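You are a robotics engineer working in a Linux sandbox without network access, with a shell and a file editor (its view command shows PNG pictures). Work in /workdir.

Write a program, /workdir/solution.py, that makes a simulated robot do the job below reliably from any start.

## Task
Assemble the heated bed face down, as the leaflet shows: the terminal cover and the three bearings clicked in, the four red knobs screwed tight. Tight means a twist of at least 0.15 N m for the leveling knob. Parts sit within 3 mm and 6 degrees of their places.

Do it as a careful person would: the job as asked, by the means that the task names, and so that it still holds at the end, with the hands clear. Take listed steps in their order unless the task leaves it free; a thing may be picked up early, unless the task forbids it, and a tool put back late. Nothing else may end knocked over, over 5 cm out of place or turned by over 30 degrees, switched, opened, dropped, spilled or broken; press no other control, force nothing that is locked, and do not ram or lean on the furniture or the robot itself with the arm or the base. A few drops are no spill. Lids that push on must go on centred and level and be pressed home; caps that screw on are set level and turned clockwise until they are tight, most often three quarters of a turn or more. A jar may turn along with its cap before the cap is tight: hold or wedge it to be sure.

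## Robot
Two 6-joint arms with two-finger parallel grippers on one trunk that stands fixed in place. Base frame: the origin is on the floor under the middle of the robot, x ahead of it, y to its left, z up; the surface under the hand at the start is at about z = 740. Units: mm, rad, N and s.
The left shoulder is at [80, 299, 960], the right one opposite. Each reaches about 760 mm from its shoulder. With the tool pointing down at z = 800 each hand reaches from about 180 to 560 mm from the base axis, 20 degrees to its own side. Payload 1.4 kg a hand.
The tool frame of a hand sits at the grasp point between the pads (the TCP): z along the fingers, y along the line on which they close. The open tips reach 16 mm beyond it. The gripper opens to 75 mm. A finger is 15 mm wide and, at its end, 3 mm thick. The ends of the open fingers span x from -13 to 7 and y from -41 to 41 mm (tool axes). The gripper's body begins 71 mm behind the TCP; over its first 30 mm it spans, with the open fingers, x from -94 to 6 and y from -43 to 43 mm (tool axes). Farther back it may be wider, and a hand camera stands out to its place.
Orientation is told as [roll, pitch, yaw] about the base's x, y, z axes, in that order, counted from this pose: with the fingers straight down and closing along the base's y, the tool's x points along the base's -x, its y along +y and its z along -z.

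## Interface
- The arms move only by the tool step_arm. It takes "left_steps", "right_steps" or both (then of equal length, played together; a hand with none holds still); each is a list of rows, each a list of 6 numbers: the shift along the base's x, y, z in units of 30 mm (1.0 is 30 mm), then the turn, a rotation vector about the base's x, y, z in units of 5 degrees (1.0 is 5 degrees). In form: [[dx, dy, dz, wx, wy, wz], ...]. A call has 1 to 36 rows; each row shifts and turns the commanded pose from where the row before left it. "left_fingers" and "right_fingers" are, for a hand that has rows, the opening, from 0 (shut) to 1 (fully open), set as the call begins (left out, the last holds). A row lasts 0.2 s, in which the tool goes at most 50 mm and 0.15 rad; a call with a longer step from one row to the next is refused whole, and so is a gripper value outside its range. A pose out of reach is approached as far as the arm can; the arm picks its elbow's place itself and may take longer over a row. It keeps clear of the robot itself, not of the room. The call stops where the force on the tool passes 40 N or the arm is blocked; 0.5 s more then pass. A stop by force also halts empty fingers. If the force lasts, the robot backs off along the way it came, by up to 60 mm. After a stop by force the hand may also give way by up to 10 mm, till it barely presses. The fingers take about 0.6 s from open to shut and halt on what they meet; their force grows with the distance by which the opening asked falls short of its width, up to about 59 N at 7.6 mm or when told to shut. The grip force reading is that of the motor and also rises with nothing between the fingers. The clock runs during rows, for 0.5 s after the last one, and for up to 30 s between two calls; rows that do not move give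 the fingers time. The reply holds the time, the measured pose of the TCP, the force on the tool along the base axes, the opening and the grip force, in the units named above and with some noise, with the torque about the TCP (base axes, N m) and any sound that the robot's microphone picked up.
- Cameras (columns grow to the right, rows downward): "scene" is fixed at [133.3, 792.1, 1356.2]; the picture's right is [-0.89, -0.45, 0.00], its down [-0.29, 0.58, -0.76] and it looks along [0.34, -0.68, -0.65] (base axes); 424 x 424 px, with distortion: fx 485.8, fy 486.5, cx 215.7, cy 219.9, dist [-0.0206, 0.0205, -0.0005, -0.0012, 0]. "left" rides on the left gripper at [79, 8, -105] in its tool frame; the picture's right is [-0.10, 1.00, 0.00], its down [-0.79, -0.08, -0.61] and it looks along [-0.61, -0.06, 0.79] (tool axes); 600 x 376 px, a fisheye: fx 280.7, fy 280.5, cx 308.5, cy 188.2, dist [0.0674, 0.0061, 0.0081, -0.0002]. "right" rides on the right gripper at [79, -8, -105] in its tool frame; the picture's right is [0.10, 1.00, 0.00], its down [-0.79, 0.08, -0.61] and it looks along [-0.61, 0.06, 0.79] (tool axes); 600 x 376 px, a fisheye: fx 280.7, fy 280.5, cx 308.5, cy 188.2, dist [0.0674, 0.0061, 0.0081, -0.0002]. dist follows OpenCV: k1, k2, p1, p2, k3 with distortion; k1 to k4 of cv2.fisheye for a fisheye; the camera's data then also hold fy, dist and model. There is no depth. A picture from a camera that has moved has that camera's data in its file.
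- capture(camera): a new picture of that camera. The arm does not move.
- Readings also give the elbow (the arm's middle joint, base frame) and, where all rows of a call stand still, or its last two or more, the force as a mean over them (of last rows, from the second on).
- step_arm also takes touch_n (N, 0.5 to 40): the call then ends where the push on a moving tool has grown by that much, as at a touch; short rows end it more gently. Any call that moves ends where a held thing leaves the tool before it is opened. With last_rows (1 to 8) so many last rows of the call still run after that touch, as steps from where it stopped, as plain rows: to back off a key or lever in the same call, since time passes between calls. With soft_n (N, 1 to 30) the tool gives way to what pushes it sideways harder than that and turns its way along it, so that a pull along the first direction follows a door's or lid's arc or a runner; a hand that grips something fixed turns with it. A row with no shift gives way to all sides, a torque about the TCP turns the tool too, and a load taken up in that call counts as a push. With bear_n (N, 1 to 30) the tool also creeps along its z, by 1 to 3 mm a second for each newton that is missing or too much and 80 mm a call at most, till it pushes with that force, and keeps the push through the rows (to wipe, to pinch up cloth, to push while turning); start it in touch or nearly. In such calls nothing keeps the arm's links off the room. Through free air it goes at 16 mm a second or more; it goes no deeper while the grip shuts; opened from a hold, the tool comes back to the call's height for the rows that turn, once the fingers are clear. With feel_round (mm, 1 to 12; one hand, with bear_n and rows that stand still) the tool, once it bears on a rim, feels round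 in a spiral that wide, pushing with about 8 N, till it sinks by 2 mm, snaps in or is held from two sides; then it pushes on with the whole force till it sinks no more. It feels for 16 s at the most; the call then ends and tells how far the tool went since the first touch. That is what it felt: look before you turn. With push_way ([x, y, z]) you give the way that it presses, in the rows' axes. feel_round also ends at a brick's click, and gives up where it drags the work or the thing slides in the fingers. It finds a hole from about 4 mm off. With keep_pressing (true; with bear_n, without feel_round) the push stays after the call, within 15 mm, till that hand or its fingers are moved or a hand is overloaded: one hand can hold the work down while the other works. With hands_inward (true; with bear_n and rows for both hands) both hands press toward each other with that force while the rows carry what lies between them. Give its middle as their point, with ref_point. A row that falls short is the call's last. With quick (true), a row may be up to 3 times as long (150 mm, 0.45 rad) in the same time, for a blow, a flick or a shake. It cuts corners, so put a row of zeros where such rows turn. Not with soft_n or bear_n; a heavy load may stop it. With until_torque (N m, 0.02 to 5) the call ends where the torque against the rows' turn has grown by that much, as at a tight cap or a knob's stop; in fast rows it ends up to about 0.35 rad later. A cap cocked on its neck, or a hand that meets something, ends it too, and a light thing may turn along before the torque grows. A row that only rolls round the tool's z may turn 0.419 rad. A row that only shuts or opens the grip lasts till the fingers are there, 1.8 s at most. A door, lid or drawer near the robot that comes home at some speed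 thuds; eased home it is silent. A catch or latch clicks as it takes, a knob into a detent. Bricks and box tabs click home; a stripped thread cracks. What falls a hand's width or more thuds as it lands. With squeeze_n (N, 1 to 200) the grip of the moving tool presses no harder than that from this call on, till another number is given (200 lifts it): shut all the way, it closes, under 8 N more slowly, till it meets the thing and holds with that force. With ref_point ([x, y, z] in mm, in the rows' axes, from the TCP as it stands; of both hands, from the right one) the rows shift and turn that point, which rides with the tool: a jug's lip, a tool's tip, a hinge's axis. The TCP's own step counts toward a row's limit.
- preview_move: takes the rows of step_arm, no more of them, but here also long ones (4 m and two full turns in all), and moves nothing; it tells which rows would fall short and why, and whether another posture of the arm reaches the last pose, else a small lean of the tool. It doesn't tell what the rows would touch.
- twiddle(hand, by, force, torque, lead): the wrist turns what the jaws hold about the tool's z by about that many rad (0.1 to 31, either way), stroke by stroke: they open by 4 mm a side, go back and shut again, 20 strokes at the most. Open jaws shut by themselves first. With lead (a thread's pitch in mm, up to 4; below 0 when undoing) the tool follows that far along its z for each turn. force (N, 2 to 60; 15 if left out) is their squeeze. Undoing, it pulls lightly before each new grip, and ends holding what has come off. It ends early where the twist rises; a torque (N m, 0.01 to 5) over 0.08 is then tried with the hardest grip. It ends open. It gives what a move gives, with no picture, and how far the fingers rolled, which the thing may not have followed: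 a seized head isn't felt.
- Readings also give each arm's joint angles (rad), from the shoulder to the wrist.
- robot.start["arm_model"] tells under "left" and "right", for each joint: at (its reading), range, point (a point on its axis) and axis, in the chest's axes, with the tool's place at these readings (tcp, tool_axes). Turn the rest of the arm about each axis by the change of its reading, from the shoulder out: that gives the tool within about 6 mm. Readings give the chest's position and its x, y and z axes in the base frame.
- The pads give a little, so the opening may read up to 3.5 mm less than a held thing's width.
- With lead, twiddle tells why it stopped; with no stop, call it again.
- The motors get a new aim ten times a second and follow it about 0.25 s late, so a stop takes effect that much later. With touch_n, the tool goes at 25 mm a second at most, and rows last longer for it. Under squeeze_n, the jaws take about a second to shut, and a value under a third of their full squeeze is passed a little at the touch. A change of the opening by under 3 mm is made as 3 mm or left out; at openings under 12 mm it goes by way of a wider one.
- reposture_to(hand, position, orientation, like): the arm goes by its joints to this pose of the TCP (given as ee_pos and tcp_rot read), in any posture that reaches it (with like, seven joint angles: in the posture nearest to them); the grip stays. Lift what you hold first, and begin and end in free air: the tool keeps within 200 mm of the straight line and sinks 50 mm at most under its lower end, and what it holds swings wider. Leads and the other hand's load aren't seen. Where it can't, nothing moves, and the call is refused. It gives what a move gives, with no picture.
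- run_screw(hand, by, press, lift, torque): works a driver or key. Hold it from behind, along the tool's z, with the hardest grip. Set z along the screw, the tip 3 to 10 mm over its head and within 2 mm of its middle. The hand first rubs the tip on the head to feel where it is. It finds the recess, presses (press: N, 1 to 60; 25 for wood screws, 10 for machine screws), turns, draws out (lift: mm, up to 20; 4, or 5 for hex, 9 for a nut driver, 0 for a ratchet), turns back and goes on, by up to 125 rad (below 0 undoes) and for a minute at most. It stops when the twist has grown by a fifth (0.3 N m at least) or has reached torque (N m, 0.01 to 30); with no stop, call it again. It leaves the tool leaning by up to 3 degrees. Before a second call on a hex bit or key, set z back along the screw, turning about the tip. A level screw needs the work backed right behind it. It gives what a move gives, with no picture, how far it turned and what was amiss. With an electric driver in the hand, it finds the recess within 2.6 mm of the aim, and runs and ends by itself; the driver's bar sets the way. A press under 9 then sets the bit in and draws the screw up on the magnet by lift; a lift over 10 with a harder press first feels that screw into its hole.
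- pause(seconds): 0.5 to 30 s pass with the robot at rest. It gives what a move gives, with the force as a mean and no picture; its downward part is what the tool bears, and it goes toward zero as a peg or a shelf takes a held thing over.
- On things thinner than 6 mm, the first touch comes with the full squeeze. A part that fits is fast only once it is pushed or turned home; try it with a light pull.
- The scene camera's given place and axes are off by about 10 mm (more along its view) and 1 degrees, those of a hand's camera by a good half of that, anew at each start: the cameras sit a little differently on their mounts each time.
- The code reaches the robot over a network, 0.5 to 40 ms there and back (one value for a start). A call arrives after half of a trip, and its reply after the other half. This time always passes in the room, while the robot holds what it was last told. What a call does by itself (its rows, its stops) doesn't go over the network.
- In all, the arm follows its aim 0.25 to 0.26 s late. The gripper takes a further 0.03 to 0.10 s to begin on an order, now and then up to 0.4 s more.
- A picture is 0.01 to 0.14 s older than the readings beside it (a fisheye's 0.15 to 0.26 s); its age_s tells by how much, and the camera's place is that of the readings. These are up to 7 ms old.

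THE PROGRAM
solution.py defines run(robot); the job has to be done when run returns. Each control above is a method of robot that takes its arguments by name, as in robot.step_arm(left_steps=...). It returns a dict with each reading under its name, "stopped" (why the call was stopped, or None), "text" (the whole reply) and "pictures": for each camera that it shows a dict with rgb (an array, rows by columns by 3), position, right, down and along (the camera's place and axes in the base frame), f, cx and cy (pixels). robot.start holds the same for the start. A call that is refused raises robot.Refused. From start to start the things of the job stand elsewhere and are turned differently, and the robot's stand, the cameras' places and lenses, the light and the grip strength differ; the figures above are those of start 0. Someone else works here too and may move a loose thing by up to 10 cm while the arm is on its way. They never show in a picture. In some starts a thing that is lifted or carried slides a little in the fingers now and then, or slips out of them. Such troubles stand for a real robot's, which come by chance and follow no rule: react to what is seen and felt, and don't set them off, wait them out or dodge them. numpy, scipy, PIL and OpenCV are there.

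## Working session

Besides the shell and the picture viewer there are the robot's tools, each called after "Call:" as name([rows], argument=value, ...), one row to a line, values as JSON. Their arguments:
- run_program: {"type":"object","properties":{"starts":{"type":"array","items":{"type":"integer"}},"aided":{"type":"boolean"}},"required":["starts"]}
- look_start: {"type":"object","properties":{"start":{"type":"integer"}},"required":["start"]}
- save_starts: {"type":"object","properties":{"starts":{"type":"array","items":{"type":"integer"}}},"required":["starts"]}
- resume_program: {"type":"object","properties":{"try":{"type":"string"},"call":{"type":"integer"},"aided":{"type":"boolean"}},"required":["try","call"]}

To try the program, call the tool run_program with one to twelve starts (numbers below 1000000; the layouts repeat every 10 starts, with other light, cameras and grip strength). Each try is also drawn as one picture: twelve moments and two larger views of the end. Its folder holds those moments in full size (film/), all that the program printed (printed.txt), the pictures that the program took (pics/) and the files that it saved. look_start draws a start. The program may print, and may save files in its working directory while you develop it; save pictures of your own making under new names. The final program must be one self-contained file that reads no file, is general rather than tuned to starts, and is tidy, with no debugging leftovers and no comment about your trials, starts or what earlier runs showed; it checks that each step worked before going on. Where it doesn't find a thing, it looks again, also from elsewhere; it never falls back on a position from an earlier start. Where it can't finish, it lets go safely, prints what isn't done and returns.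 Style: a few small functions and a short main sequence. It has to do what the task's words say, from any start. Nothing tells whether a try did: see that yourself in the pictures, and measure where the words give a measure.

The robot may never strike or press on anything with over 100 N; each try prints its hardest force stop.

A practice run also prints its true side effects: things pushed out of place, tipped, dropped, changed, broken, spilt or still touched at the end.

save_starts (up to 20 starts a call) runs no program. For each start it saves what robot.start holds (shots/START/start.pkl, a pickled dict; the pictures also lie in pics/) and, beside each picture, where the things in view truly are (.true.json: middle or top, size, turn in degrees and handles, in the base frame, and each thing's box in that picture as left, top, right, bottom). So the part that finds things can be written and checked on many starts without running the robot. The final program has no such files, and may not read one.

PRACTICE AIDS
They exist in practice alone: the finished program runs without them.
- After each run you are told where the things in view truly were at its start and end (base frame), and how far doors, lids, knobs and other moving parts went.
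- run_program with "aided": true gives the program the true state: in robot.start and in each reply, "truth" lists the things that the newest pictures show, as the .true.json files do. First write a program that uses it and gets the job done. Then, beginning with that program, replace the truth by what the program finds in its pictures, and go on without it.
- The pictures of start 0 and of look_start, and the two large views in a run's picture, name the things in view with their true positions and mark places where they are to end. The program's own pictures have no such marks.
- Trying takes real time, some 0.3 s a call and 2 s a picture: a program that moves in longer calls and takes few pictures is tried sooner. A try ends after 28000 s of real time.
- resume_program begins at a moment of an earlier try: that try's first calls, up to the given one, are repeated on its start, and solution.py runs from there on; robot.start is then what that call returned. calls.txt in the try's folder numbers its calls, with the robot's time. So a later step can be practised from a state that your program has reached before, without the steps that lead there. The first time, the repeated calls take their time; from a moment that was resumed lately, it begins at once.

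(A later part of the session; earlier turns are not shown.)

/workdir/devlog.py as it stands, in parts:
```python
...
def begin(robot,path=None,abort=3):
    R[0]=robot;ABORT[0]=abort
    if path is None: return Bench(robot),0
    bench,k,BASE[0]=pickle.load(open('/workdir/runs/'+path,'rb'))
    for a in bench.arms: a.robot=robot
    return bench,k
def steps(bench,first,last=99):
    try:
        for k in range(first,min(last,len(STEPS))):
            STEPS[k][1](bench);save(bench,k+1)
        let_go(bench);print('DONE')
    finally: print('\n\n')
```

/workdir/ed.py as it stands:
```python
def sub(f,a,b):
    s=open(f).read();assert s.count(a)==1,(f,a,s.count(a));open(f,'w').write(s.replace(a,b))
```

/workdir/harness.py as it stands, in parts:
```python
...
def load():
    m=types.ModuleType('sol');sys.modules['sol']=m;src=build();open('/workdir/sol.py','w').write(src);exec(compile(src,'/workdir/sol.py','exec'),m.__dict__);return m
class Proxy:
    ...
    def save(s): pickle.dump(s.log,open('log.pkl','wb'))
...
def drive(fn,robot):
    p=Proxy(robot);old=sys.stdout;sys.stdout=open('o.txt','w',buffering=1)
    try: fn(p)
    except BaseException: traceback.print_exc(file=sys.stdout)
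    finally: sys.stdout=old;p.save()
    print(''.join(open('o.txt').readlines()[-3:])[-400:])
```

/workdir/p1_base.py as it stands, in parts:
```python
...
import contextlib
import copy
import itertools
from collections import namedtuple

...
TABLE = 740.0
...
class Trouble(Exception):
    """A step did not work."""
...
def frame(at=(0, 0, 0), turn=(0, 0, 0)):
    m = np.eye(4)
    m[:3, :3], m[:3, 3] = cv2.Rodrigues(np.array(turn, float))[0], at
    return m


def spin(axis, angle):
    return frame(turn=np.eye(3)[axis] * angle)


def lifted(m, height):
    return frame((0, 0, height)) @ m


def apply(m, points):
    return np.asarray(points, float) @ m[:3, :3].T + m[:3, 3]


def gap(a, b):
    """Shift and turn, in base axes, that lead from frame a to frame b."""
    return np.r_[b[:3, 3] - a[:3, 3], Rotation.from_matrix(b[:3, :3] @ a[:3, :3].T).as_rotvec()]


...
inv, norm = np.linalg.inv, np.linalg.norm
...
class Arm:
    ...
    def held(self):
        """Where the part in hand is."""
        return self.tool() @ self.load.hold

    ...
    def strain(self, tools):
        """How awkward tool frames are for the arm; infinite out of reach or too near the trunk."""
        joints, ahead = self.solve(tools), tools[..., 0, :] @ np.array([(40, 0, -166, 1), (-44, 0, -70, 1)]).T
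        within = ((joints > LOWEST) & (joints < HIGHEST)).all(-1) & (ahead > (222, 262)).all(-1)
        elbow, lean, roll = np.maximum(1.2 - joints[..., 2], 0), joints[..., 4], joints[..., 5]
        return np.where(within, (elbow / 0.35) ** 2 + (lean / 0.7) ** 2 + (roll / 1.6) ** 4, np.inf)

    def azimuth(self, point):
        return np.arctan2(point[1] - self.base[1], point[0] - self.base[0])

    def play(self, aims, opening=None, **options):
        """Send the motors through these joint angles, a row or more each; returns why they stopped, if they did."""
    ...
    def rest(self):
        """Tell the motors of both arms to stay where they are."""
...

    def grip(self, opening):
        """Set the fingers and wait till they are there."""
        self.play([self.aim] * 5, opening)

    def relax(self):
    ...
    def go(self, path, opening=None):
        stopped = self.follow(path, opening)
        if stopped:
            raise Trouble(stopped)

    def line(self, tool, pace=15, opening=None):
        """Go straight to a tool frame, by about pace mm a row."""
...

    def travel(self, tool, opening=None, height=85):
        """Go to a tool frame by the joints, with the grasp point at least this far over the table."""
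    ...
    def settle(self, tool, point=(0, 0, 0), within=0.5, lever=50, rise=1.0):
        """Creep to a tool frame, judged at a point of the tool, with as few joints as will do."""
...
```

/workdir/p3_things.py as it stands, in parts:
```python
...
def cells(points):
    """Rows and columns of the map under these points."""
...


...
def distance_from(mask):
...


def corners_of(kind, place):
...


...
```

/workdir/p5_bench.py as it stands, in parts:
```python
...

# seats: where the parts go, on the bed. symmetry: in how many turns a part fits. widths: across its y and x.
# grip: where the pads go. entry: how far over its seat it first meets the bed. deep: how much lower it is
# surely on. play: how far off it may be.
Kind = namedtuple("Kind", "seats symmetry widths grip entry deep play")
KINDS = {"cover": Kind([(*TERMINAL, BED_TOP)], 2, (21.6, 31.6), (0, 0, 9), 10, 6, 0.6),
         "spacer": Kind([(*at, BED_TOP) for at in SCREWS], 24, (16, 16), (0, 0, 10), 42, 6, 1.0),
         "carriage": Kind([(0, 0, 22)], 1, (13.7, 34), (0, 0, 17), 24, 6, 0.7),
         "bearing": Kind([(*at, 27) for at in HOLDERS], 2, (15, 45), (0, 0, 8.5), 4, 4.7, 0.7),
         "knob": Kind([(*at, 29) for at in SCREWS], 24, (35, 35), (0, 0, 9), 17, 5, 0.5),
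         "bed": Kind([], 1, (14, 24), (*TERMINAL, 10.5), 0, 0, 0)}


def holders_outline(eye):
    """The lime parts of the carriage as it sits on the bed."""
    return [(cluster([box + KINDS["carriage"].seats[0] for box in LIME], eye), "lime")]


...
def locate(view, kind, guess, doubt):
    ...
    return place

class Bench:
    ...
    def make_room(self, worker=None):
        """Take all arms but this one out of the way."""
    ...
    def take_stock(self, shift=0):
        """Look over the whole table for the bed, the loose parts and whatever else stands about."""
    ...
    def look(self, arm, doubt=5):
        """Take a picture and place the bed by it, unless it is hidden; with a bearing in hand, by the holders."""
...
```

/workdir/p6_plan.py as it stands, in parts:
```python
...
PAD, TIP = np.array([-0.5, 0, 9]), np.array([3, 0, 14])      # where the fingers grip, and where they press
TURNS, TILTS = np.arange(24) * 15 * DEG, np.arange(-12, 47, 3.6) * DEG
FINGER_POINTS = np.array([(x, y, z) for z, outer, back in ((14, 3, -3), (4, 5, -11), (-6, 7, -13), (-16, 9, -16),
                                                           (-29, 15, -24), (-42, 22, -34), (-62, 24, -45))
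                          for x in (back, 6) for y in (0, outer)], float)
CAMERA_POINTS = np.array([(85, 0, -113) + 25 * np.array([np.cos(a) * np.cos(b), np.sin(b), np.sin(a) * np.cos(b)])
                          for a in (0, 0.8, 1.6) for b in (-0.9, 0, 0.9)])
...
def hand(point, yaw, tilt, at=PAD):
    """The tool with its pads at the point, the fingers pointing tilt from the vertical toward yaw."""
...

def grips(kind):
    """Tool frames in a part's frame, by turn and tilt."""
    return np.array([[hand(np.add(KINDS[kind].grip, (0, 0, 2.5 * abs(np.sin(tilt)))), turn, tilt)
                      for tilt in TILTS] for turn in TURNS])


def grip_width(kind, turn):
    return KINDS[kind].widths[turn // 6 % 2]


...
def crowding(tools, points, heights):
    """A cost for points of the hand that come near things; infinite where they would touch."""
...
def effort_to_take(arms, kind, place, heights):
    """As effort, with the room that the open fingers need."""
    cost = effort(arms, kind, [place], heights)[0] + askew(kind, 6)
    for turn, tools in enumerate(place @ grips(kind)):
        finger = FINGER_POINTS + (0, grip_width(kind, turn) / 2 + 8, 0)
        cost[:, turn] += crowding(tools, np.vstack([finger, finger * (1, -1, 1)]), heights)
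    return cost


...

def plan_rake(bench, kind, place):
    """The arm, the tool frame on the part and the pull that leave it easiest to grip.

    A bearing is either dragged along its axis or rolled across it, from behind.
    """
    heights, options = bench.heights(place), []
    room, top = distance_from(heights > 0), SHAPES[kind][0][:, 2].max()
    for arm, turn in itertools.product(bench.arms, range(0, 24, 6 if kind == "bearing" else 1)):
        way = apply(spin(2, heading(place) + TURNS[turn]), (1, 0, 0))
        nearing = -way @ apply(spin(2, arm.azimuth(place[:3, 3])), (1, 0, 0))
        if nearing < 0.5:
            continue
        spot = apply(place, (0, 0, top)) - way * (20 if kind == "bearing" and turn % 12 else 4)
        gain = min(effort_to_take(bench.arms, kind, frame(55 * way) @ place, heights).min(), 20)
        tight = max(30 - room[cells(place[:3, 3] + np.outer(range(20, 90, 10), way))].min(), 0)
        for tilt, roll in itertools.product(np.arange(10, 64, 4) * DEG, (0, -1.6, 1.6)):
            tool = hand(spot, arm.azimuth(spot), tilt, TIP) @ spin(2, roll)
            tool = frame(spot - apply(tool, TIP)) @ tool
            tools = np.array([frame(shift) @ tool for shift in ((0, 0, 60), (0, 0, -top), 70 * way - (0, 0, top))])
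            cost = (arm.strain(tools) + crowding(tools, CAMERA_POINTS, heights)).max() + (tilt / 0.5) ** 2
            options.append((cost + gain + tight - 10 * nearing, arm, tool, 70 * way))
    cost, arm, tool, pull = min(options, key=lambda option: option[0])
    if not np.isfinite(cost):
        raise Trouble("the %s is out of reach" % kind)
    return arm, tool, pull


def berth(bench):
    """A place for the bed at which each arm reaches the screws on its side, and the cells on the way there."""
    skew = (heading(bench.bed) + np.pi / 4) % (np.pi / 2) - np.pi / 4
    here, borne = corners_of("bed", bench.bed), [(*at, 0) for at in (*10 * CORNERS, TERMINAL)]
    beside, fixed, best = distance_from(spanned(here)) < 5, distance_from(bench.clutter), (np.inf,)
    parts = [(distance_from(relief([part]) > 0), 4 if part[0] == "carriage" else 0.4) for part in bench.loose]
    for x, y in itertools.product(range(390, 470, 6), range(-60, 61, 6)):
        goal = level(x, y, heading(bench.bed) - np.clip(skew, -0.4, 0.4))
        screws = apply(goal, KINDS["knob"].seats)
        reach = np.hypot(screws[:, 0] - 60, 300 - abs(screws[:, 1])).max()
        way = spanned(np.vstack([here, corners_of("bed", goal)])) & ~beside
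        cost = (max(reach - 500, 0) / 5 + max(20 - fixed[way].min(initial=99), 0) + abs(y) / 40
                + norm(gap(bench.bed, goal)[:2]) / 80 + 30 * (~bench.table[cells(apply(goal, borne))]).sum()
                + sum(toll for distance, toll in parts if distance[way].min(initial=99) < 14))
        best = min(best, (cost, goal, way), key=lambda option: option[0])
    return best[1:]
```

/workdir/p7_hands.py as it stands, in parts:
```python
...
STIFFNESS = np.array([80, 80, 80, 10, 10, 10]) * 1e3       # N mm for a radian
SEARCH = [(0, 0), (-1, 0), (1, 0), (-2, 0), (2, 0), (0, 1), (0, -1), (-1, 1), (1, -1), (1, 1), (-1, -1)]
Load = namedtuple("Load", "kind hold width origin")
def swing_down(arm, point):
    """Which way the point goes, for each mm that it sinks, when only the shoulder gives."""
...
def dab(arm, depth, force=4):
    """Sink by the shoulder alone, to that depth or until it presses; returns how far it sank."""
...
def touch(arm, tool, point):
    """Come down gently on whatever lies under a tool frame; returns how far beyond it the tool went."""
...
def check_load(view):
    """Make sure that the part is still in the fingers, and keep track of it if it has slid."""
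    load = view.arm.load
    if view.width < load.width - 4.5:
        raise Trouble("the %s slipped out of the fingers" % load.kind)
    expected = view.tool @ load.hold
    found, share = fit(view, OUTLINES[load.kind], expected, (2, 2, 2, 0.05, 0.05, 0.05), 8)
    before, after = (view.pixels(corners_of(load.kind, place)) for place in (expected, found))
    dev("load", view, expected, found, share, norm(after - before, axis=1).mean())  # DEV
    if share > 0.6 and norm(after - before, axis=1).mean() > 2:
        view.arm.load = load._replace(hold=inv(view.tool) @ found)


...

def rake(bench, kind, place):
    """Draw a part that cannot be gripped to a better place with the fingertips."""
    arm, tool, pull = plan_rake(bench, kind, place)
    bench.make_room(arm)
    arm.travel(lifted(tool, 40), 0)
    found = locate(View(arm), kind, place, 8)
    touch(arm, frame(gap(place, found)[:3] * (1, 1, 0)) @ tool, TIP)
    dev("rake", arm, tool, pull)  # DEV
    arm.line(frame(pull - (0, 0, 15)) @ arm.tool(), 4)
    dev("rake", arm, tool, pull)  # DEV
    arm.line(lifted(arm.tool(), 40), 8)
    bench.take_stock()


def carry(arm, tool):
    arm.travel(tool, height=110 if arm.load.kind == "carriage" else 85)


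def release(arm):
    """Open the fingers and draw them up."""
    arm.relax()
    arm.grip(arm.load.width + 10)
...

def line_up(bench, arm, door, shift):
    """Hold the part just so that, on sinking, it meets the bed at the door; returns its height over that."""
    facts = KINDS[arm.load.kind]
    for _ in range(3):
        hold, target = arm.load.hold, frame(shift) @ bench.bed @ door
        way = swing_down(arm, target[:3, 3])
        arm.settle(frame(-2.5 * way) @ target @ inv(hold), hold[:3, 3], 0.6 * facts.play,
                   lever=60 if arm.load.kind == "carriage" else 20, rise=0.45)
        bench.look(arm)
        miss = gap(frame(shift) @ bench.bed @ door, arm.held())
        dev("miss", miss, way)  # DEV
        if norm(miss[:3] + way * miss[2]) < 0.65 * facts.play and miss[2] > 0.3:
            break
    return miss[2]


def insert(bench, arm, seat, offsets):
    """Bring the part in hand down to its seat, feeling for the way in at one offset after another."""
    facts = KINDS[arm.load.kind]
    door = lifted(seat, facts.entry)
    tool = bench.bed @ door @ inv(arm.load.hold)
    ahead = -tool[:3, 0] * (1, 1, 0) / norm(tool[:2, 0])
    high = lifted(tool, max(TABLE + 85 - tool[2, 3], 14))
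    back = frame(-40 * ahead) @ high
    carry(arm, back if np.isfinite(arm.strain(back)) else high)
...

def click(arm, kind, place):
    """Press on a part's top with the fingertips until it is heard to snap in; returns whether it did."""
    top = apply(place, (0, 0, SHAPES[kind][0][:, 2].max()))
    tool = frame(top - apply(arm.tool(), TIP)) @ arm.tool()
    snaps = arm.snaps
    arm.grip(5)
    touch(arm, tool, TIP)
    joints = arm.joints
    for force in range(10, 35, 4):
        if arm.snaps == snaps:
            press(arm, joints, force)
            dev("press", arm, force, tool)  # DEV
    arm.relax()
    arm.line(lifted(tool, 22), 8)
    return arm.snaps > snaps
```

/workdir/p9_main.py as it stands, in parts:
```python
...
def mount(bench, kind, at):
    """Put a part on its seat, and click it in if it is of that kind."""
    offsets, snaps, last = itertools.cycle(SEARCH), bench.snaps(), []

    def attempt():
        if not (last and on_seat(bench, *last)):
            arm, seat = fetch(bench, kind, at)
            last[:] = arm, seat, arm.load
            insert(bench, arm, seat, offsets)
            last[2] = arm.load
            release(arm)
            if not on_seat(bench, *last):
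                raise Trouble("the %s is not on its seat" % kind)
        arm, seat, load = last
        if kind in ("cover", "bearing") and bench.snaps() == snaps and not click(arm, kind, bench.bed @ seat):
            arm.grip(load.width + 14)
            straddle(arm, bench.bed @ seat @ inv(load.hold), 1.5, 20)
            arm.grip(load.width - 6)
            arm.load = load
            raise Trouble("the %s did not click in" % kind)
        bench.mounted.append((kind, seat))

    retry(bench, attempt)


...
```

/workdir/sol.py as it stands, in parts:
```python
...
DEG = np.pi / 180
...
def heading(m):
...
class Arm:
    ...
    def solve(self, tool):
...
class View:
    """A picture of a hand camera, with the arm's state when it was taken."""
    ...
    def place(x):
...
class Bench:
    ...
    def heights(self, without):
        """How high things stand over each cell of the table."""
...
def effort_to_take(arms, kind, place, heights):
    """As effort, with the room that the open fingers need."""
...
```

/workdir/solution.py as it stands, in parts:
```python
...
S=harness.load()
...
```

View /workdir/start0/pics/000_scene.png

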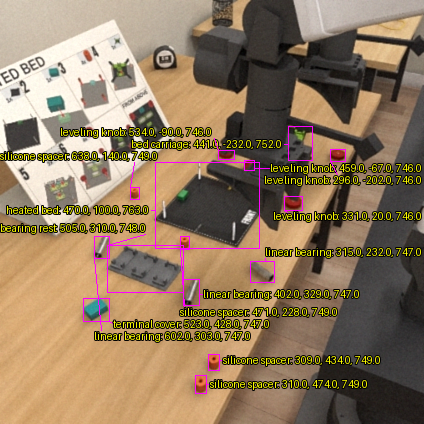

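```bash
cd /workdir && cat > t56.py <<'E'
import json,glob,numpy as np
for s in range(20):
    T={}
    for f in glob.glob(f'shots/{s}/**/*.true.json',recursive=True):
        d=json.load(open(f));d=d if isinstance(d,list) else d.get('things',d)
        for t in d: T[(t['name'],tuple(np.round(np.array(t['centre'][:2])/3)))]=t
    out=[]
    for (n,_),t in T.items():
        c=np.array(t['centre']);b=np.array([60,300*np.sign(c[1])]);r=np.hypot(*(c[:2]-b));az=np.degrees(np.arctan2(c[1]-b[1],c[0]-b[0]))
        if r>590 and 'bed' not in n.split()[-1] and 'rest' not in n: out.append('%s(%d,%d) r%d sk%d'%(n.split()[-1][:4],c[0],c[1],r,(t['yaw']-az+90)%180-90))
    print(s,len(T),'; '.join(out))
E
python t56.py; cat dbg.py | head -40
```

```text
0 15 spac(638,140) r599 sk28
1 15 
2 15 cove(707,310) r647 sk57
3 15 bear(722,110) r688 sk13; bear(699,-14) r700 sk73
4 15 bear(651,112) r620 sk76; bear(675,-64) r658 sk81
5 15 spac(634,118) r602 sk-33; bear(675,-41) r667 sk12
6 15 spac(641,74) r623 sk70; spac(665,220) r610 sk73
7 15 bear(629,125) r595 sk-82
8 15 spac(666,153) r623 sk46; bear(668,92) r642 sk88
9 15 
10 15 spac(638,140) r599 sk28
11 15 
12 15 cove(707,310) r647 sk57
13 14 bear(722,110) r688 sk13; bear(699,-14) r700 sk73
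14 15 bear(651,112) r620 sk76; bear(675,-64) r658 sk81
15 15 spac(634,118) r602 sk-33; bear(675,-41) r667 sk12
16 15 spac(641,74) r623 sk70; spac(665,220) r610 sk73
17 15 bear(629,125) r595 sk-82
18 15 spac(666,153) r623 sk46; bear(668,92) r642 sk88
19 15 
import numpy as np,cv2,pickle
from PIL import Image
import sol as S
N=[0]
def overlay(view,items,name=None,crop=None,sc=2,mask=False):
    """items: (outline,pose)"""
    im=np.clip(view.rgb,0,255).astype(np.uint8)
    if mask: im=np.where(view.hidden[...,None]>0,im//2+np.uint8([0,0,100]),im)
    im=cv2.resize(im,None,fx=sc,fy=sc,interpolation=cv2.INTER_CUBIC);allp=[]
    for outline,pose in items:
        seen=S.inv(view.camera)@pose
        for seg,t in outline(S.inv(seen)[:3,3]):
            if not len(seg): continue
            P,uv,n=S.edge_points(view,seen,seg,3);allp.append(uv)
            for (u,v),f in zip(uv,view.free(uv)):
                if abs(u)<2000 and abs(v)<2000: cv2.circle(im,(int(((u+.5)*sc-.5)*16),int(((v+.5)*sc-.5)*16)),12,(0,255,255) if f else (255,0,255),-1,cv2.LINE_AA,4)
    if crop=='auto':
        c=np.vstack(allp).mean(0);c=np.clip(c,[50,50],[550,326]);crop=(c[0]-50,c[1]-50,c[0]+50,c[1]+50)
    if crop: im=im[int(crop[1])*sc:int(crop[3])*sc,int(crop[0])*sc:int(crop[2])*sc]
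    if name: N[0]+=1;Image.fromarray(im).save('d%03d_%s.png'%(N[0],name))
    return im
def truth(robot,name):
    return [S.level(t['centre'][0],t['centre'][1],t['yaw']*S.DEG) for t in robot.truth if t['name']==name]
def tprint(robot,*names):
    for t in robot.truth:
        if any(n in t['name'] for n in names): print('   T',t['name'],t['centre'],t['yaw'],t['tilt'],t['foot_top_z'])
def force(a):
    r=a.reply;return r[a.name+'_wrist_force'],r[a.name+'_torque'],r[a.name+'_width'],r[a.name+'_finger_force'],r['stopped']
def extra(r):
    keep=[l for l in r['text'].split('\n') if not l.startswith(('left_','right_','chest','t:','left joints allow','right joints allow'))]
    return ' | '.join(keep)
NAMES={'bed':'heated bed','spacer':'silicone spacer','carriage':'bed carriage','cover':'terminal cover','bearing':'linear bearing','knob':'leveling knob'}
def alltruth(robot):
    out={}
    for n,kw,r in robot.log:
        for t in r.get('truth',[]): out[(t['name'],tuple(t['centre']))]=t
    return list(out.values())
```

```bash
cd /workdir && cat > t57.py <<'E'
import harness;S=harness.load()
from sol import *
import pickle,time
from PIL import Image
S.dev=lambda *a:None
ims=[]
for s,k in ((52,2),(53,5),(54,5),(55,5)):
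    b,k,c=pickle.load(open(f'runs/055_start{s}/step{k}.pkl','rb'));b.whim=0
    h=b.heights(None);im=np.stack([np.clip(h*6+60*(h>0),0,255),np.clip(h*6+60*(h>0),0,255)*(~b.clutter),b.table*80],-1).astype(np.uint8)
    ims.append(cv2.resize(im[::-1,::-1][20:170,60:290],None,fx=2.2,fy=2.2,interpolation=cv2.INTER_NEAREST))
    for kind,p in b.loose:
        e=effort_to_take(b.arms,kind,p,b.heights(p)).min();e0=effort_to_take(b.arms,kind,p,0*b.heights(p)).min()
        if e>6: print(s,kind,p[:2,3].round(),round(heading(p)/DEG),'take %.1f free %.1f'%(e,e0))
Image.fromarray(np.vstack([np.hstack(ims[:2]),np.hstack(ims[2:])])).save('v/a.png')
E
python t57.py; grep -n "RAKE\|MOVE be" runs/055_start53/o.txt | cut -c1-120 | head -12; grep -n "RAKE" runs/055_start54/o.txt runs/055_start52/o.txt| cut -c1-140
```

```text
52 cover [704. 313.] 56 take inf free inf
53 bearing [720.  98.] -3 take inf free inf
53 bearing [692. -17.] 98 take inf free inf
54 bearing [673. -74.] 101 take inf free 4.5
55 bearing [685. -29.] 35 take inf free inf
24:254 MOVE bed right cost 3.9 tilt 46 roll -13 w24 [567. -47.] -> [426.   0. 740.] t 393 real 300
178:645 MOVE bearing left cost 0.5 tilt 10 roll 38 w15 [529. 231.] -> [391.  -5. 768.] t 786 real 745
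198:699  RAKE left tilt 50 roll 88 [720. 104. 753.] [-70.   4.   0.] F[-7, 2, 6] T0.03 w0.0/45 dq[0, 52, 1, 50, 0, -1]  
199:700  RAKE left tilt 50 roll 89 [656. 109. 743.] [-70.   4.   0.] F[-1, 0, 0] T0.04 w0.0/44 dq[-4, -4, 0, 35, 0, -5] 
202:734  RAKE left tilt 46 roll 88 [718. 105. 754.] [-70.   6.   0.] F[-8, 2, 5] T0.01 w0.0/42 dq[0, 47, 0, 30, -1, 0]  
203:735  RAKE left tilt 46 roll 89 [653. 112. 741.] [-70.   6.   0.] F[2, 0, -2] T0.01 w0.0/42 dq[-3, -5, 0, 28, -3, -10
206:773  RAKE left tilt 46 roll 88 [716. 106. 754.] [-70.   3.   0.] F[-6, 2, 5] T0.03 w0.0/43 dq[-1, 49, 0, 29, 0, 1]  
207:774  RAKE left tilt 46 roll 89 [651. 110. 741.] [-70.   3.   0.] F[2, 0, 0] T0.0 w0.0/43 dq[-2, -5, 3, 25, -3, -7]  
210:810  RAKE left tilt 46 roll 88 [713. 105. 754.] [-70.   3.   0.] F[-2, 0, 4] T-0.02 w0.0/44 dq[0, 47, 0, 28, -1, 0] 
211:811  RAKE left tilt 46 roll 89 [648. 110. 741.] [-70.   3.   0.] F[3, 0, -1] T0.03 w0.0/45 dq[-4, -6, 1, 29, -3, -5]
214:846  RAKE left tilt 46 roll 88 [712. 104. 753.] [-70.   2.   0.] F[-9, 2, 6] T0.03 w0.0/45 dq[2, 46, 0, 29, -2, -1] 
215:847  RAKE left tilt 46 roll 89 [648. 109. 741.] [-70.   2.   0.] F[1, 0, 0] T-0.02 w0.0/45 dq[-5, -7, 5, 29, -1, -2]
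runs/055_start54/o.txt:240:786  RAKE right tilt 50 roll -86 [690. -65. 745.] [-69. -13.   0.] F[-6, -1, 5] T0.04 w0.0/43 dq[0, 46, -1, 32, 0
runs/055_start54/o.txt:241:787  RAKE right tilt 50 roll -87 [626. -77. 741.] [-69. -13.   0.] F[-2, -1, 1] T-0.04 w0.0/42 dq[2, 13, -5, 26, 
runs/055_start54/o.txt:244:827  RAKE right tilt 46 roll -86 [683. -66. 743.] [-69. -12.   0.] F[0, 0, 4] T0.02 w0.0/42 dq[0, 47, -4, 30, 0, 
runs/055_start54/o.txt:245:828  RAKE right tilt 46 roll -87 [633. -75. 752.] [-69. -12.   0.] F[3, 0, 1] T-0.06 w0.0/42 dq[4, 8, 18, 63, -4,
runs/055_start52/o.txt:21:198  RAKE left tilt 38 roll -82 [709. 310. 754.] [-70.   5.   0.] F[-10, 1, 7] T-0.04 w0.0/38 dq[1, 52, 0, 24, -4,
runs/055_start52/o.txt:22:199  RAKE left tilt 38 roll -83 [653. 315. 765.] [-70.   5.   0.] F[6, 0, -2] T0.04 w0.0/0 dq[0, 37, 10, 12, -2, 8
runs/055_start52/o.txt:27:244  RAKE left tilt 38 roll -82 [713. 310. 754.] [-70.   6.   0.] F[-9, 0, 6] T0.0 w0.0/36 dq[0, 49, 4, 13, -5, 0]
runs/055_start52/o.txt:28:245  RAKE left tilt 38 roll -82 [658. 315. 755.] [-70.   6.   0.] F[1, -2, 1] T0.02 w0.0/36 dq[0, 10, 8, 50, -4, 1
```

View /workdir/v/a.png

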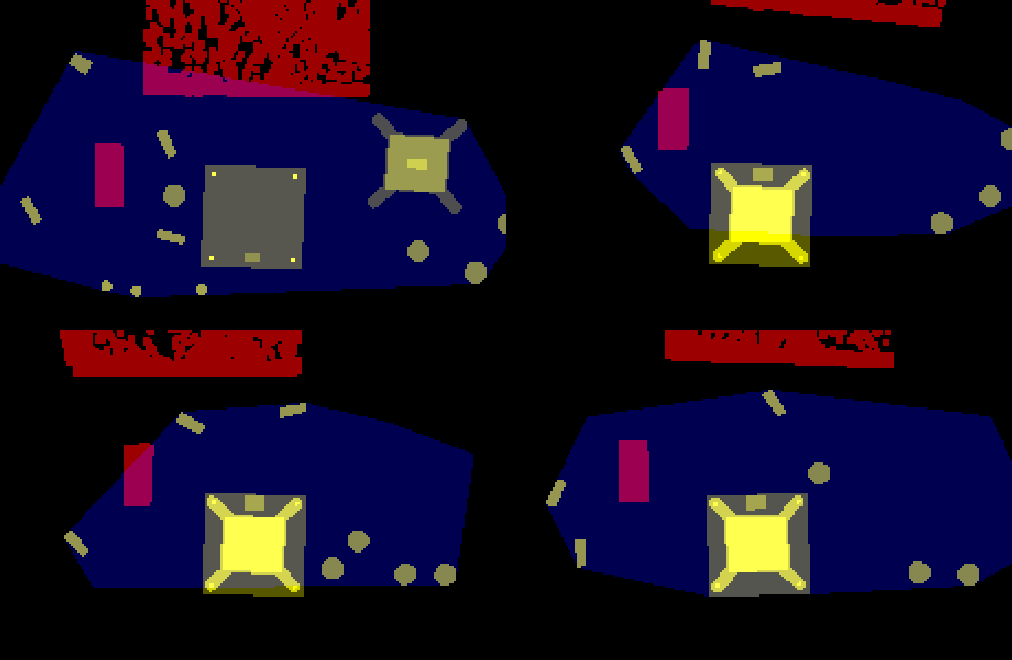

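```bash
cd /workdir && mkdir -p old/c10 && cp p[0-9]_*.py old/c10/ && cat > e1.py <<'E'
from ed import sub
import re
def between(f,a,b,new):
    s=open(f).read();i=s.index(a);j=s.index(b,i) if b else len(s);open(f,'w').write(s[:i]+new+s[j:])
sub('p1_base.py','import copy\n','import copy\nimport functools\n')
sub('p1_base.py','''    def grip(self, opening):
        """Set the fingers and wait till they are there."""
        self.play([self.aim] * 5, opening)
''','''    def grip(self, opening, squeeze=200):
        """Set the fingers and wait till they are there."""
        self.play([self.aim] * 5, opening, squeeze_n=squeeze)
''')
sub('p6_plan.py','def grips(kind):','@functools.lru_cache(None)\ndef grips(kind):')
sub('p6_plan.py','''def grip_width(kind, turn):''','''def fingers(opening):
    """Points on both fingers."""
    finger = FINGER_POINTS + (0, opening / 2, 0)
    return np.vstack([finger, finger * (1, -1, 1)])


def grip_width(kind, turn):''')
sub('p6_plan.py','''        finger = FINGER_POINTS + (0, grip_width(kind, turn) / 2 + 8, 0)
        cost[:, turn] += crowding(tools, np.vstack([finger, finger * (1, -1, 1)]), heights)
''','''        cost[:, turn] += crowding(tools, fingers(grip_width(kind, turn) + 16), heights)
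''')
between('p6_plan.py','def plan_rake(','def berth(','''def shifts(bench, kind, place, heights):
    """The shifts over the table that would leave a part easiest to grip, each with its cost."""
    room, corners, options = distance_from(heights > 0), corners_of(kind, place), []
    for turn, length in itertools.product(TURNS[::2], (40, 80)):
        pull = (place @ spin(2, turn))[:3, 0] * length
        there = frame(pull) @ place
        if there[0, 3] > GRID[bench.table][:, 0].min() + 40:
            tight = max(16 - room[cells(np.linspace(corners + 0.4 * pull, corners + 1.3 * pull, 7))].min(), 0)
            far = max(min(norm(there[:2, 3] - arm.base[:2]) for arm in bench.arms), 560)
            options.append((min(effort_to_take(bench.arms, kind, there, heights).min(), 15) + far / 6 + tight, pull))
    return sorted(options, key=lambda option: option[0])[:12]


def nipping(kind, place, tool):
    """A toll, a shift of the tool and an opening for nipping a part any way round; a long one by its near end."""
    corners, along = corners_of(kind, place) - place[:3, 3], place[:3, 0]
    width = np.ptp(corners[:, :2] @ tool[:2, 1]) / norm(tool[:2, 1])
    slope = abs(tool[2, 1]) * width / corners[:, 2].max()
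    by_end = KINDS[kind].symmetry == 2 and abs(along @ tool[:3, 1]) < 0.3
    shift = -np.sign(along @ tool[:3, 2]) * along * (KINDS[kind].widths[1] / 2 - 8) * by_end
    return 8 * slope if slope < 0.6 and width < 60 else np.inf, shift, width + 14


def pushing(kind, place, tool, way):
    """As nipping, for a push with the closed fingers; where these lean over the part, only a bearing will roll."""
    corners, rolls = corners_of(kind, place) - place[:3, 3], kind == "bearing" and abs(place[:3, 0] @ way) < 0.1
    overhang = max(tool[:3, 2] @ way / tool[2, 2], 0)
    shift = way * ((corners @ way).min() - 9 - overhang * (4 if rolls else corners[:, 2].max()))
    return 6 + 4 * overhang if rolls else 12 + 30 * overhang, shift, 0


def plan_rake(bench, kind, place):
    """The arm, the tool frame on the table, the opening and the pull that leave a part easiest to grip."""
    heights, best = bench.heights(place), (np.inf,)
    for (cost, pull), arm in itertools.product(shifts(bench, kind, place, heights), bench.arms):
        for veer, tilt, roll in itertools.product((0, -0.3, 0.3), np.arange(10, 64, 4) * DEG,
                                                  (0, -0.25, 0.25, -0.5, 0.5, -1.6, 1.6)):
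            tool = hand(place[:3, 3], arm.azimuth(place[:3, 3]) + veer, tilt) @ spin(2, roll)
            toll, shift, opening = nipping(kind, place, tool) if abs(roll) < 1 else pushing(kind, place, tool, pull / norm(pull))
            toll += cost + (tilt / 0.6) ** 2
            if toll < best[0]:
                tool = frame(shift + (0, 0, TABLE + 1.5 - apply(tool, fingers(opening))[:, 2].min())) @ tool
                path = np.array([lifted(tool, 45)] + [frame(share * pull) @ tool for share in np.linspace(0, 1, 5)])
                toll += arm.strain(path).max() / 2
                if toll < best[0]:
                    toll += crowding(path, np.vstack([CAMERA_POINTS, fingers(opening)]), heights).max()
                    best = min(best, (toll, arm, tool, opening, pull), key=lambda option: option[0])
    if not np.isfinite(best[0]):
        raise Trouble("the %s is out of reach" % kind)
    return best[1:]


''')
between('p7_hands.py','def rake(','def carry(','''def rake(bench, kind, place):
    """Slide a part that cannot be gripped properly to a better place."""
    arm, tool, opening, pull = plan_rake(bench, kind, place)
    bench.make_room(arm)
    arm.travel(lifted(tool, 40), opening)
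    found = locate(View(arm), kind, place, 8)
    tool = frame(gap(place, found)[:3] * (1, 1, 0)) @ tool
    arm.settle(lifted(tool, 25), PAD, 2.5, lever=20, rise=0.3)
    touch(arm, tool, PAD)
    if opening:
        arm.grip(0, 12)
    dev("rake", arm, tool, pull)  # DEV
    arm.line(frame(pull + (0, 0, 1 if opening else -10)) @ arm.tool(), 4)
    dev("rake", arm, tool, pull)  # DEV
    arm.rest()
    arm.grip(opening)
    arm.line(lifted(arm.tool(), 40), 8)
    bench.take_stock()


''')
sub('p7_hands.py','''SEARCH = [(0, 0), (-1, 0), (1, 0), (-2, 0), (2, 0), (0, 1), (0, -1), (-1, 1), (1, -1), (1, 1), (-1, -1)]''','''SEARCH = [(0, 0), (-1, 0), (1, 0), (-2, 0), (2, 0), (0, 1), (0, -1), (-3, 0), (3, 0)]''')
sub('p7_hands.py','''    expected = view.tool @ load.hold
''','''    if load.kind == "bearing":      # it mirrors the fingers, so its outline misleads
        return
    expected = view.tool @ load.hold
''')
between('p7_hands.py','def line_up(','def click(','''def approach(bench, arm, door):
    """Carry the part in hand to just over a frame on the bed; returns which way the camera then looks."""
    tool = bench.bed @ door @ inv(arm.load.hold)
    ahead = -tool[:3, 0] * (1, 1, 0) / norm(tool[:2, 0])
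    high = lifted(tool, max(TABLE + 85 - tool[2, 3], 14))
    back = frame(-40 * ahead) @ high
    carry(arm, back if np.isfinite(arm.strain(back)) else high)
    bench.look(arm, 8)
    arm.travel(lifted(bench.bed @ door, 14) @ inv(arm.load.hold))
    bench.look(arm)
    arm.line(lifted(bench.bed @ door, 6) @ inv(arm.load.hold), 5)
    return ahead


def line_up(bench, arm, door, shift=(0, 0, 0)):
    """Hold the part just so that, on sinking, it meets the bed at the door; returns its height over that."""
    facts = KINDS[arm.load.kind]
    for _ in range(3):
        hold, target = arm.load.hold, frame(shift) @ bench.bed @ door
        way = swing_down(arm, target[:3, 3])
        arm.settle(frame(-3.5 * way) @ target @ inv(hold), hold[:3, 3], 0.6 * facts.play,
                   lever=60 if arm.load.kind == "carriage" else 20, rise=0.45)
        bench.look(arm)
        miss = gap(frame(shift) @ bench.bed @ door, arm.held())
        dev("miss", miss, way)  # DEV
        if norm(miss[:3] + way * miss[2]) < 0.65 * facts.play and miss[2] > 0.3:
            break
    return miss[2]


def insert(bench, arm, seat):
    """Bring the part in hand down to its seat, feeling for the way in at one offset after another."""
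    facts = KINDS[arm.load.kind]
    door, snaps = lifted(seat, facts.entry), arm.snaps
    ahead = approach(bench, arm, door)
    for along, across in SEARCH:
        height = line_up(bench, arm, door, 1.3 * facts.play * (along * ahead + across * np.cross((0, 0, 1), ahead)))
        depth = dab(arm, height + 7) - height
        dev("dab", arm, along, across, depth)  # DEV
        if depth > 6 or arm.snaps > snaps:
            break
        door = lifted(door, np.clip(0.8 - depth, 0, 2))
        arm.line(lifted(arm.tool(), 4), 4)
    else:
        raise Trouble("the %s did not go on" % arm.load.kind)
    if facts.entry > 10:
        arm.line(lifted(bench.bed @ seat, 2) @ inv(arm.load.hold), 4)
    dab(arm, 10, 3)
    dev("seated", arm, gap(bench.bed @ seat, arm.held()))  # DEV
    if gap(bench.bed @ seat, arm.held())[2] > 8:
        raise Trouble("the %s did not go down to its seat" % arm.load.kind)


def slide_in(bench, arm, seat):
    """Dip one end of the bearing in hand into its holder, slide it up to the end wall and lay it down."""
    end = np.sign(inv(arm.load.hold)[0, 0])
    door = seat @ frame((-4 * end, 0, KINDS["bearing"].entry), (0, 7 * DEG * end, 0))
    approach(bench, arm, door)
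    height = line_up(bench, arm, door)
    depth = dab(arm, height + 10, 3) - height
    dev("dab", arm, 0, 0, depth)  # DEV
    arm.line(frame(12 * end * (bench.bed @ seat)[:3, 0] + (0, 0, 0.5)) @ arm.tool(), 3)
    dev("seated", arm, gap(bench.bed @ seat, arm.held()))  # DEV
    dab(arm, 10, 3)
    dev("seated", arm, gap(bench.bed @ seat, arm.held()))  # DEV


''')
sub('p9_main.py','''    offsets, snaps, last = itertools.cycle(SEARCH), bench.snaps(), []''','''    snaps, last = bench.snaps(), []''')
sub('p9_main.py','''            insert(bench, arm, seat, offsets)''','''            (slide_in if kind == "bearing" else insert)(bench, arm, seat)''')
between('p5_bench.py','# seats: where','def holders_outline','''# seats: where the parts go, on the bed. symmetry: in how many turns a part fits. widths: across its y and x.
# grip: where the pads go. entry: how far over its seat it first meets the bed. play: how far off it may be.
Kind = namedtuple("Kind", "seats symmetry widths grip entry play")
KINDS = {"cover": Kind([(*TERMINAL, BED_TOP)], 2, (21.6, 31.6), (0, 0, 9), 10, 0.6),
         "spacer": Kind([(*at, BED_TOP) for at in SCREWS], 24, (16, 16), (0, 0, 10), 42, 1.0),
         "carriage": Kind([(0, 0, 22)], 1, (13.7, 34), (0, 0, 17), 24, 0.7),
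         "bearing": Kind([(*at, 27) for at in HOLDERS], 2, (15, 45), (0, 0, 8.5), 6.7, 1.4),
         "knob": Kind([(*at, 29) for at in SCREWS], 24, (35, 35), (0, 0, 9), 17, 0.5),
         "bed": Kind([], 1, (14, 24), (*TERMINAL, 10.5), 0, 0)}


''')
E
python e1.py && grep -h "DAB" runs/05[45]_start*/o.txt | wc -l && for s in runs/05[45]_start*; do awk '/MOVE/{k=$3} /DAB/{printf "%s %s\n",k,$5}' $s/o.txt; done | sort -k1,1 -k2,2n | awk '$1!="bearing"{a[$1]=a[$1]" "$2} END{for(k in a)print k,a[k]}'
```

```text
428
spacer  -0.3 0.0 0.2 0.5 0.7 0.7 0.9 1.0 1.2 1.2 1.3 1.5 1.5 1.6 2.0 2.0 2.1 2.1 2.1 2.2 2.3 2.3 2.6 2.6 2.8 2.8 3.1 3.3 3.3 3.3 3.5 3.6 7.0 7.0 7.1 7.2 7.2 7.2 7.3 7.3 7.3 7.4 7.5 7.7 7.9 7.9 8.0 8.1 8.1 8.2 8.2 8.2 8.4 8.7 8.7 8.8 8.8 8.8 8.9 8.9 9.0 9.0 9.2 9.3 9.4 9.4 9.4 9.4 9.5 9.7 9.7 9.7 9.8 9.9 9.9 9.9 9.9 10.2 10.4 10.5 10.5 10.6 10.7 10.7 10.7 10.7 10.7 11.0 11.1 11.1 11.1 11.2 11.5 11.5 11.6 11.6 11.6 11.7 11.9 12.0 12.3 12.5 12.6 12.7 12.7 12.8 12.9 13.0 13.6 14.1 14.5 14.9 15.4 16.5 16.9 17.4
carriage  -1.0 -0.5 -0.5 -0.5 -0.4 -0.4 -0.3 -0.3 -0.2 -0.2 -0.2 -0.1 -0.1 0.0 0.1 1.3 7.5 7.7 7.9 8.0 8.6 9.1 10.2 10.3 10.7 10.7 10.8 11.0 11.1 11.4 12.2 13.3 14.3 15.1 17.7
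knob  6.0 6.3 6.4 6.4 6.4 6.6 6.8 7.2 7.2 8.0 8.3 8.3 8.3 8.4 8.5 8.6 8.7 8.7 9.0 9.0 9.1 9.1 9.3 9.3 9.9 10.2 10.3 10.4 10.5 10.7 10.8 10.9 11.1 11.1 11.1 11.2 11.2 11.4 11.4 11.6 11.6 11.6 11.7 11.8 11.9 12.1 12.1 12.3 12.3 12.4 12.6 12.6 12.6 12.8 13.0 13.0 13.1 13.3 14.1 14.2 14.3 15.2 17.0 17.7
cover  0.8 2.4 2.6 2.9 3.1 3.2 3.5 7.1 7.6 7.7 8.4 8.5 8.6 8.9 9.0 9.3 9.3 9.4 9.4 9.6 9.6 9.6 9.7 9.7 9.8 9.9 10.0 10.2
```

```bash
cd /workdir && grep -n "def slide_in\|def plan_rake\|def nipping\|def approach" p*.py && python - <<'E'
from ed import sub
sub('p7_hands.py','if depth > 6 or arm.snaps > snaps:','if depth > 5.3 or arm.snaps > snaps:')
E
cat > t58.py <<'E'
import harness;S=harness.load()
from sol import *
import pickle,time
S.dev=lambda *a:None
for s,k in ((52,2),(53,5),(54,5),(55,5)):
    b,k,c=pickle.load(open(f'runs/055_start{s}/step{k}.pkl','rb'));b.whim=0
    for kind,p in b.loose:
        e=effort_to_take(b.arms,kind,p,b.heights(p)).min()
        if e>9:
            t0=time.time()
            try:
                arm,t,op,pull=plan_rake(b,kind,p)
                print(s,kind,p[:2,3].round(),round(heading(p)/DEG),arm.name,'tilt %.0f'%(np.arccos(-t[2,2])/DEG),arm.solve(t).round(2),'open %.0f'%op,pull.round(),'then %.1f'%effort_to_take(b.arms,kind,frame(pull)@p,b.heights(p)).min(),'%.1fs'%(time.time()-t0))
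            except Trouble as ex: print(s,p[:2,3],ex)
E
python t58.py
```

```text
p6_plan.py:106:def nipping(kind, place, tool):
p6_plan.py:124:def plan_rake(bench, kind, place):
p7_hands.py:129:def approach(bench, arm, door):
p7_hands.py:182:def slide_in(bench, arm, seat):
52 cover [704. 313.] 56 left tilt 46 [0.02 1.18 1.05 0.08 0.01 0.1 ] open 52 [-80.   6.   0.] then 1.1 0.7s
53 bearing [720.  98.] -3 left tilt 46 [-0.28  1.37  0.64  0.29  0.01  0.23] open 32 [-36. -18.   0.] then 4.0 0.9s
53 bearing [692. -17.] 98 left tilt 54 [-0.33  1.4   0.86 -0.09 -0.09  1.51] open 0 [-30. -74.   0.] then 2.4 0.9s
54 bearing [673. -74.] 101 right tilt 46 [0.33 1.34 0.74 0.3  0.07 0.05] open 61 [-79. -15.   0.] then 0.9 0.7s
55 bearing [685. -29.] 35 right tilt 46 [0.33 1.35 0.7  0.36 0.26 0.19] open 33 [-80.  -7.   0.] then 1.1 0.7s
```

```bash
cd /workdir && python - <<'E'
from ed import sub
sub('p6_plan.py','''    corners, rolls = corners_of(kind, place) - place[:3, 3], kind == "bearing" and abs(place[:3, 0] @ way) < 0.1
    overhang = max(tool[:3, 2] @ way / tool[2, 2], 0)
    shift = way * ((corners @ way).min() - 9 - overhang * (4 if rolls else corners[:, 2].max()))
    return 6 + 4 * overhang if rolls else 12 + 30 * overhang, shift, 0
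''','''    corners, along = corners_of(kind, place) - place[:3, 3], abs(place[:3, 0] @ way) if kind == "bearing" else 1
    overhang = max(tool[:3, 2] @ way / tool[2, 2], 0)
    if along < 0.1:
        return 6 + 4 * overhang, -way * (15 + 4 * overhang), 0
    shift = way * ((corners @ way).min() - 8 - overhang * corners[:, 2].max())
    return 12 + 30 * overhang if along > 0.9 else np.inf, shift, 0
''')
sub('devlog.py','''    bench,k,BASE[0]=''','''    if not path.endswith('.pkl'):
        import glob
        for f in sorted(glob.glob('/workdir/runs/'+path+'*/step*.pkl')):
            b=pickle.load(open(f,'rb'))[0];r=max((a.reply for a in b.arms),key=lambda r:r['t'])
            if norm(np.subtract(r['left_ee_pos'],robot.start['left_ee_pos']))+norm(np.subtract(r['right_ee_pos'],robot.start['right_ee_pos']))<3 and abs(r['t']-robot.start['t'])<3: break
        else: raise SystemExit('no state')
        path=f.split('/runs/')[1];print('state',path)
    bench,k,BASE[0]=''')
E
python t58.py | sed -n 3p
cat > solution.py <<'E'
import sys
sys.path.insert(0,'/workdir')
import os
os.environ['OMP_NUM_THREADS']='1'
import harness
S=harness.load()
from devlog import *
def main(robot):
    bench,k=begin(robot,'055',abort=3)
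    steps(bench,k,k+1)
def run(robot): harness.drive(main,robot)
E
for s in 50 52 53 54 55 56; do echo $s $(grep "== step [25]" runs/055_start$s/o.txt | cut -d' ' -f1,4); done
```

```text
53 bearing [692. -17.] 98 left tilt 50 [-0.45  1.48  0.63  0.16 -0.23 -1.81] open 0 [-79. -11.   0.] then inf 1.2s
50 193 2 419 5
52 187 2 573 5
53 281 2 645 5
54 206 2 507 5
55 128 2 459 5
56 182 2 581 5
```

Call:
resume_program(try="055_start53", call=645, aided=true)

```text
start 53: the program ran to its end; ended at 1281 s after 278 calls; force stops 0; side effects: none; picture: runs/056_start53/film.png
truly, at the start (base frame, mm): heated bed middle [572.0, -37.0, 763.0], turned -82.0 degrees; silicone spacer middle [421.0, 130.0, 749.0], turned -67.0 degrees; silicone spacer middle [467.0, 146.0, 749.0], turned -139.0 degrees; silicone spacer middle [414.0, 12.0, 749.0], turned 19.0 degrees; silicone spacer middle [432.0, -44.0, 749.0], turned -24.0 degrees; bed carriage middle [579.0, -269.0, 752.0], turned 77.0 degrees; terminal cover middle [421.0, -97.0, 747.0], turned -122.0 degrees; linear bearing middle [722.0, 110.0, 747.0], turned -3.0 degrees; linear bearing middle [536.0, 235.0, 747.0], turned 32.0 degrees; linear bearing middle [699.0, -14.0, 747.0], turned 98.0 degrees; leveling knob middle [574.0, -452.0, 746.0], turned -16.0 degrees; leveling knob middle [473.0, -416.0, 746.0], turned 126.0 degrees; leveling knob middle [493.0, -496.0, 746.0], turned -53.0 degrees; leveling knob middle [424.0, -329.0, 746.0], turned 91.0 degrees; bearing rest middle [605.0, 160.0, 748.0], turned -90.0 degrees
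truly, at the end (base frame, mm): heated bed middle [436.0, 0.0, 763.0], turned -91.0 degrees; silicone spacer middle [362.0, 77.0, 753.0], turned -81.0 degrees; silicone spacer middle [512.0, 75.0, 753.0], turned -147.0 degrees; silicone spacer middle [511.0, -76.0, 753.0], turned 1.0 degrees; silicone spacer middle [360.0, -75.0, 753.0], turned -22.0 degrees; bed carriage middle [435.0, 0.0, 774.0], turned -91.0 degrees; terminal cover middle [511.0, -1.0, 751.0], turned -90.0 degrees; linear bearing middle [471.0, -28.0, 775.0], turned 89.0 degrees; linear bearing middle [399.0, 0.0, 775.0], turned -91.0 degrees; linear bearing middle [471.0, 28.0, 775.0], turned 89.0 degrees; leveling knob middle [574.0, -452.0, 746.0], turned -16.0 degrees; leveling knob middle [473.0, -416.0, 746.0], turned 126.0 degrees; leveling knob middle [493.0, -496.0, 746.0], turned -53.0 degrees; leveling knob middle [424.0, -329.0, 746.0], turned 91.0 degrees
```

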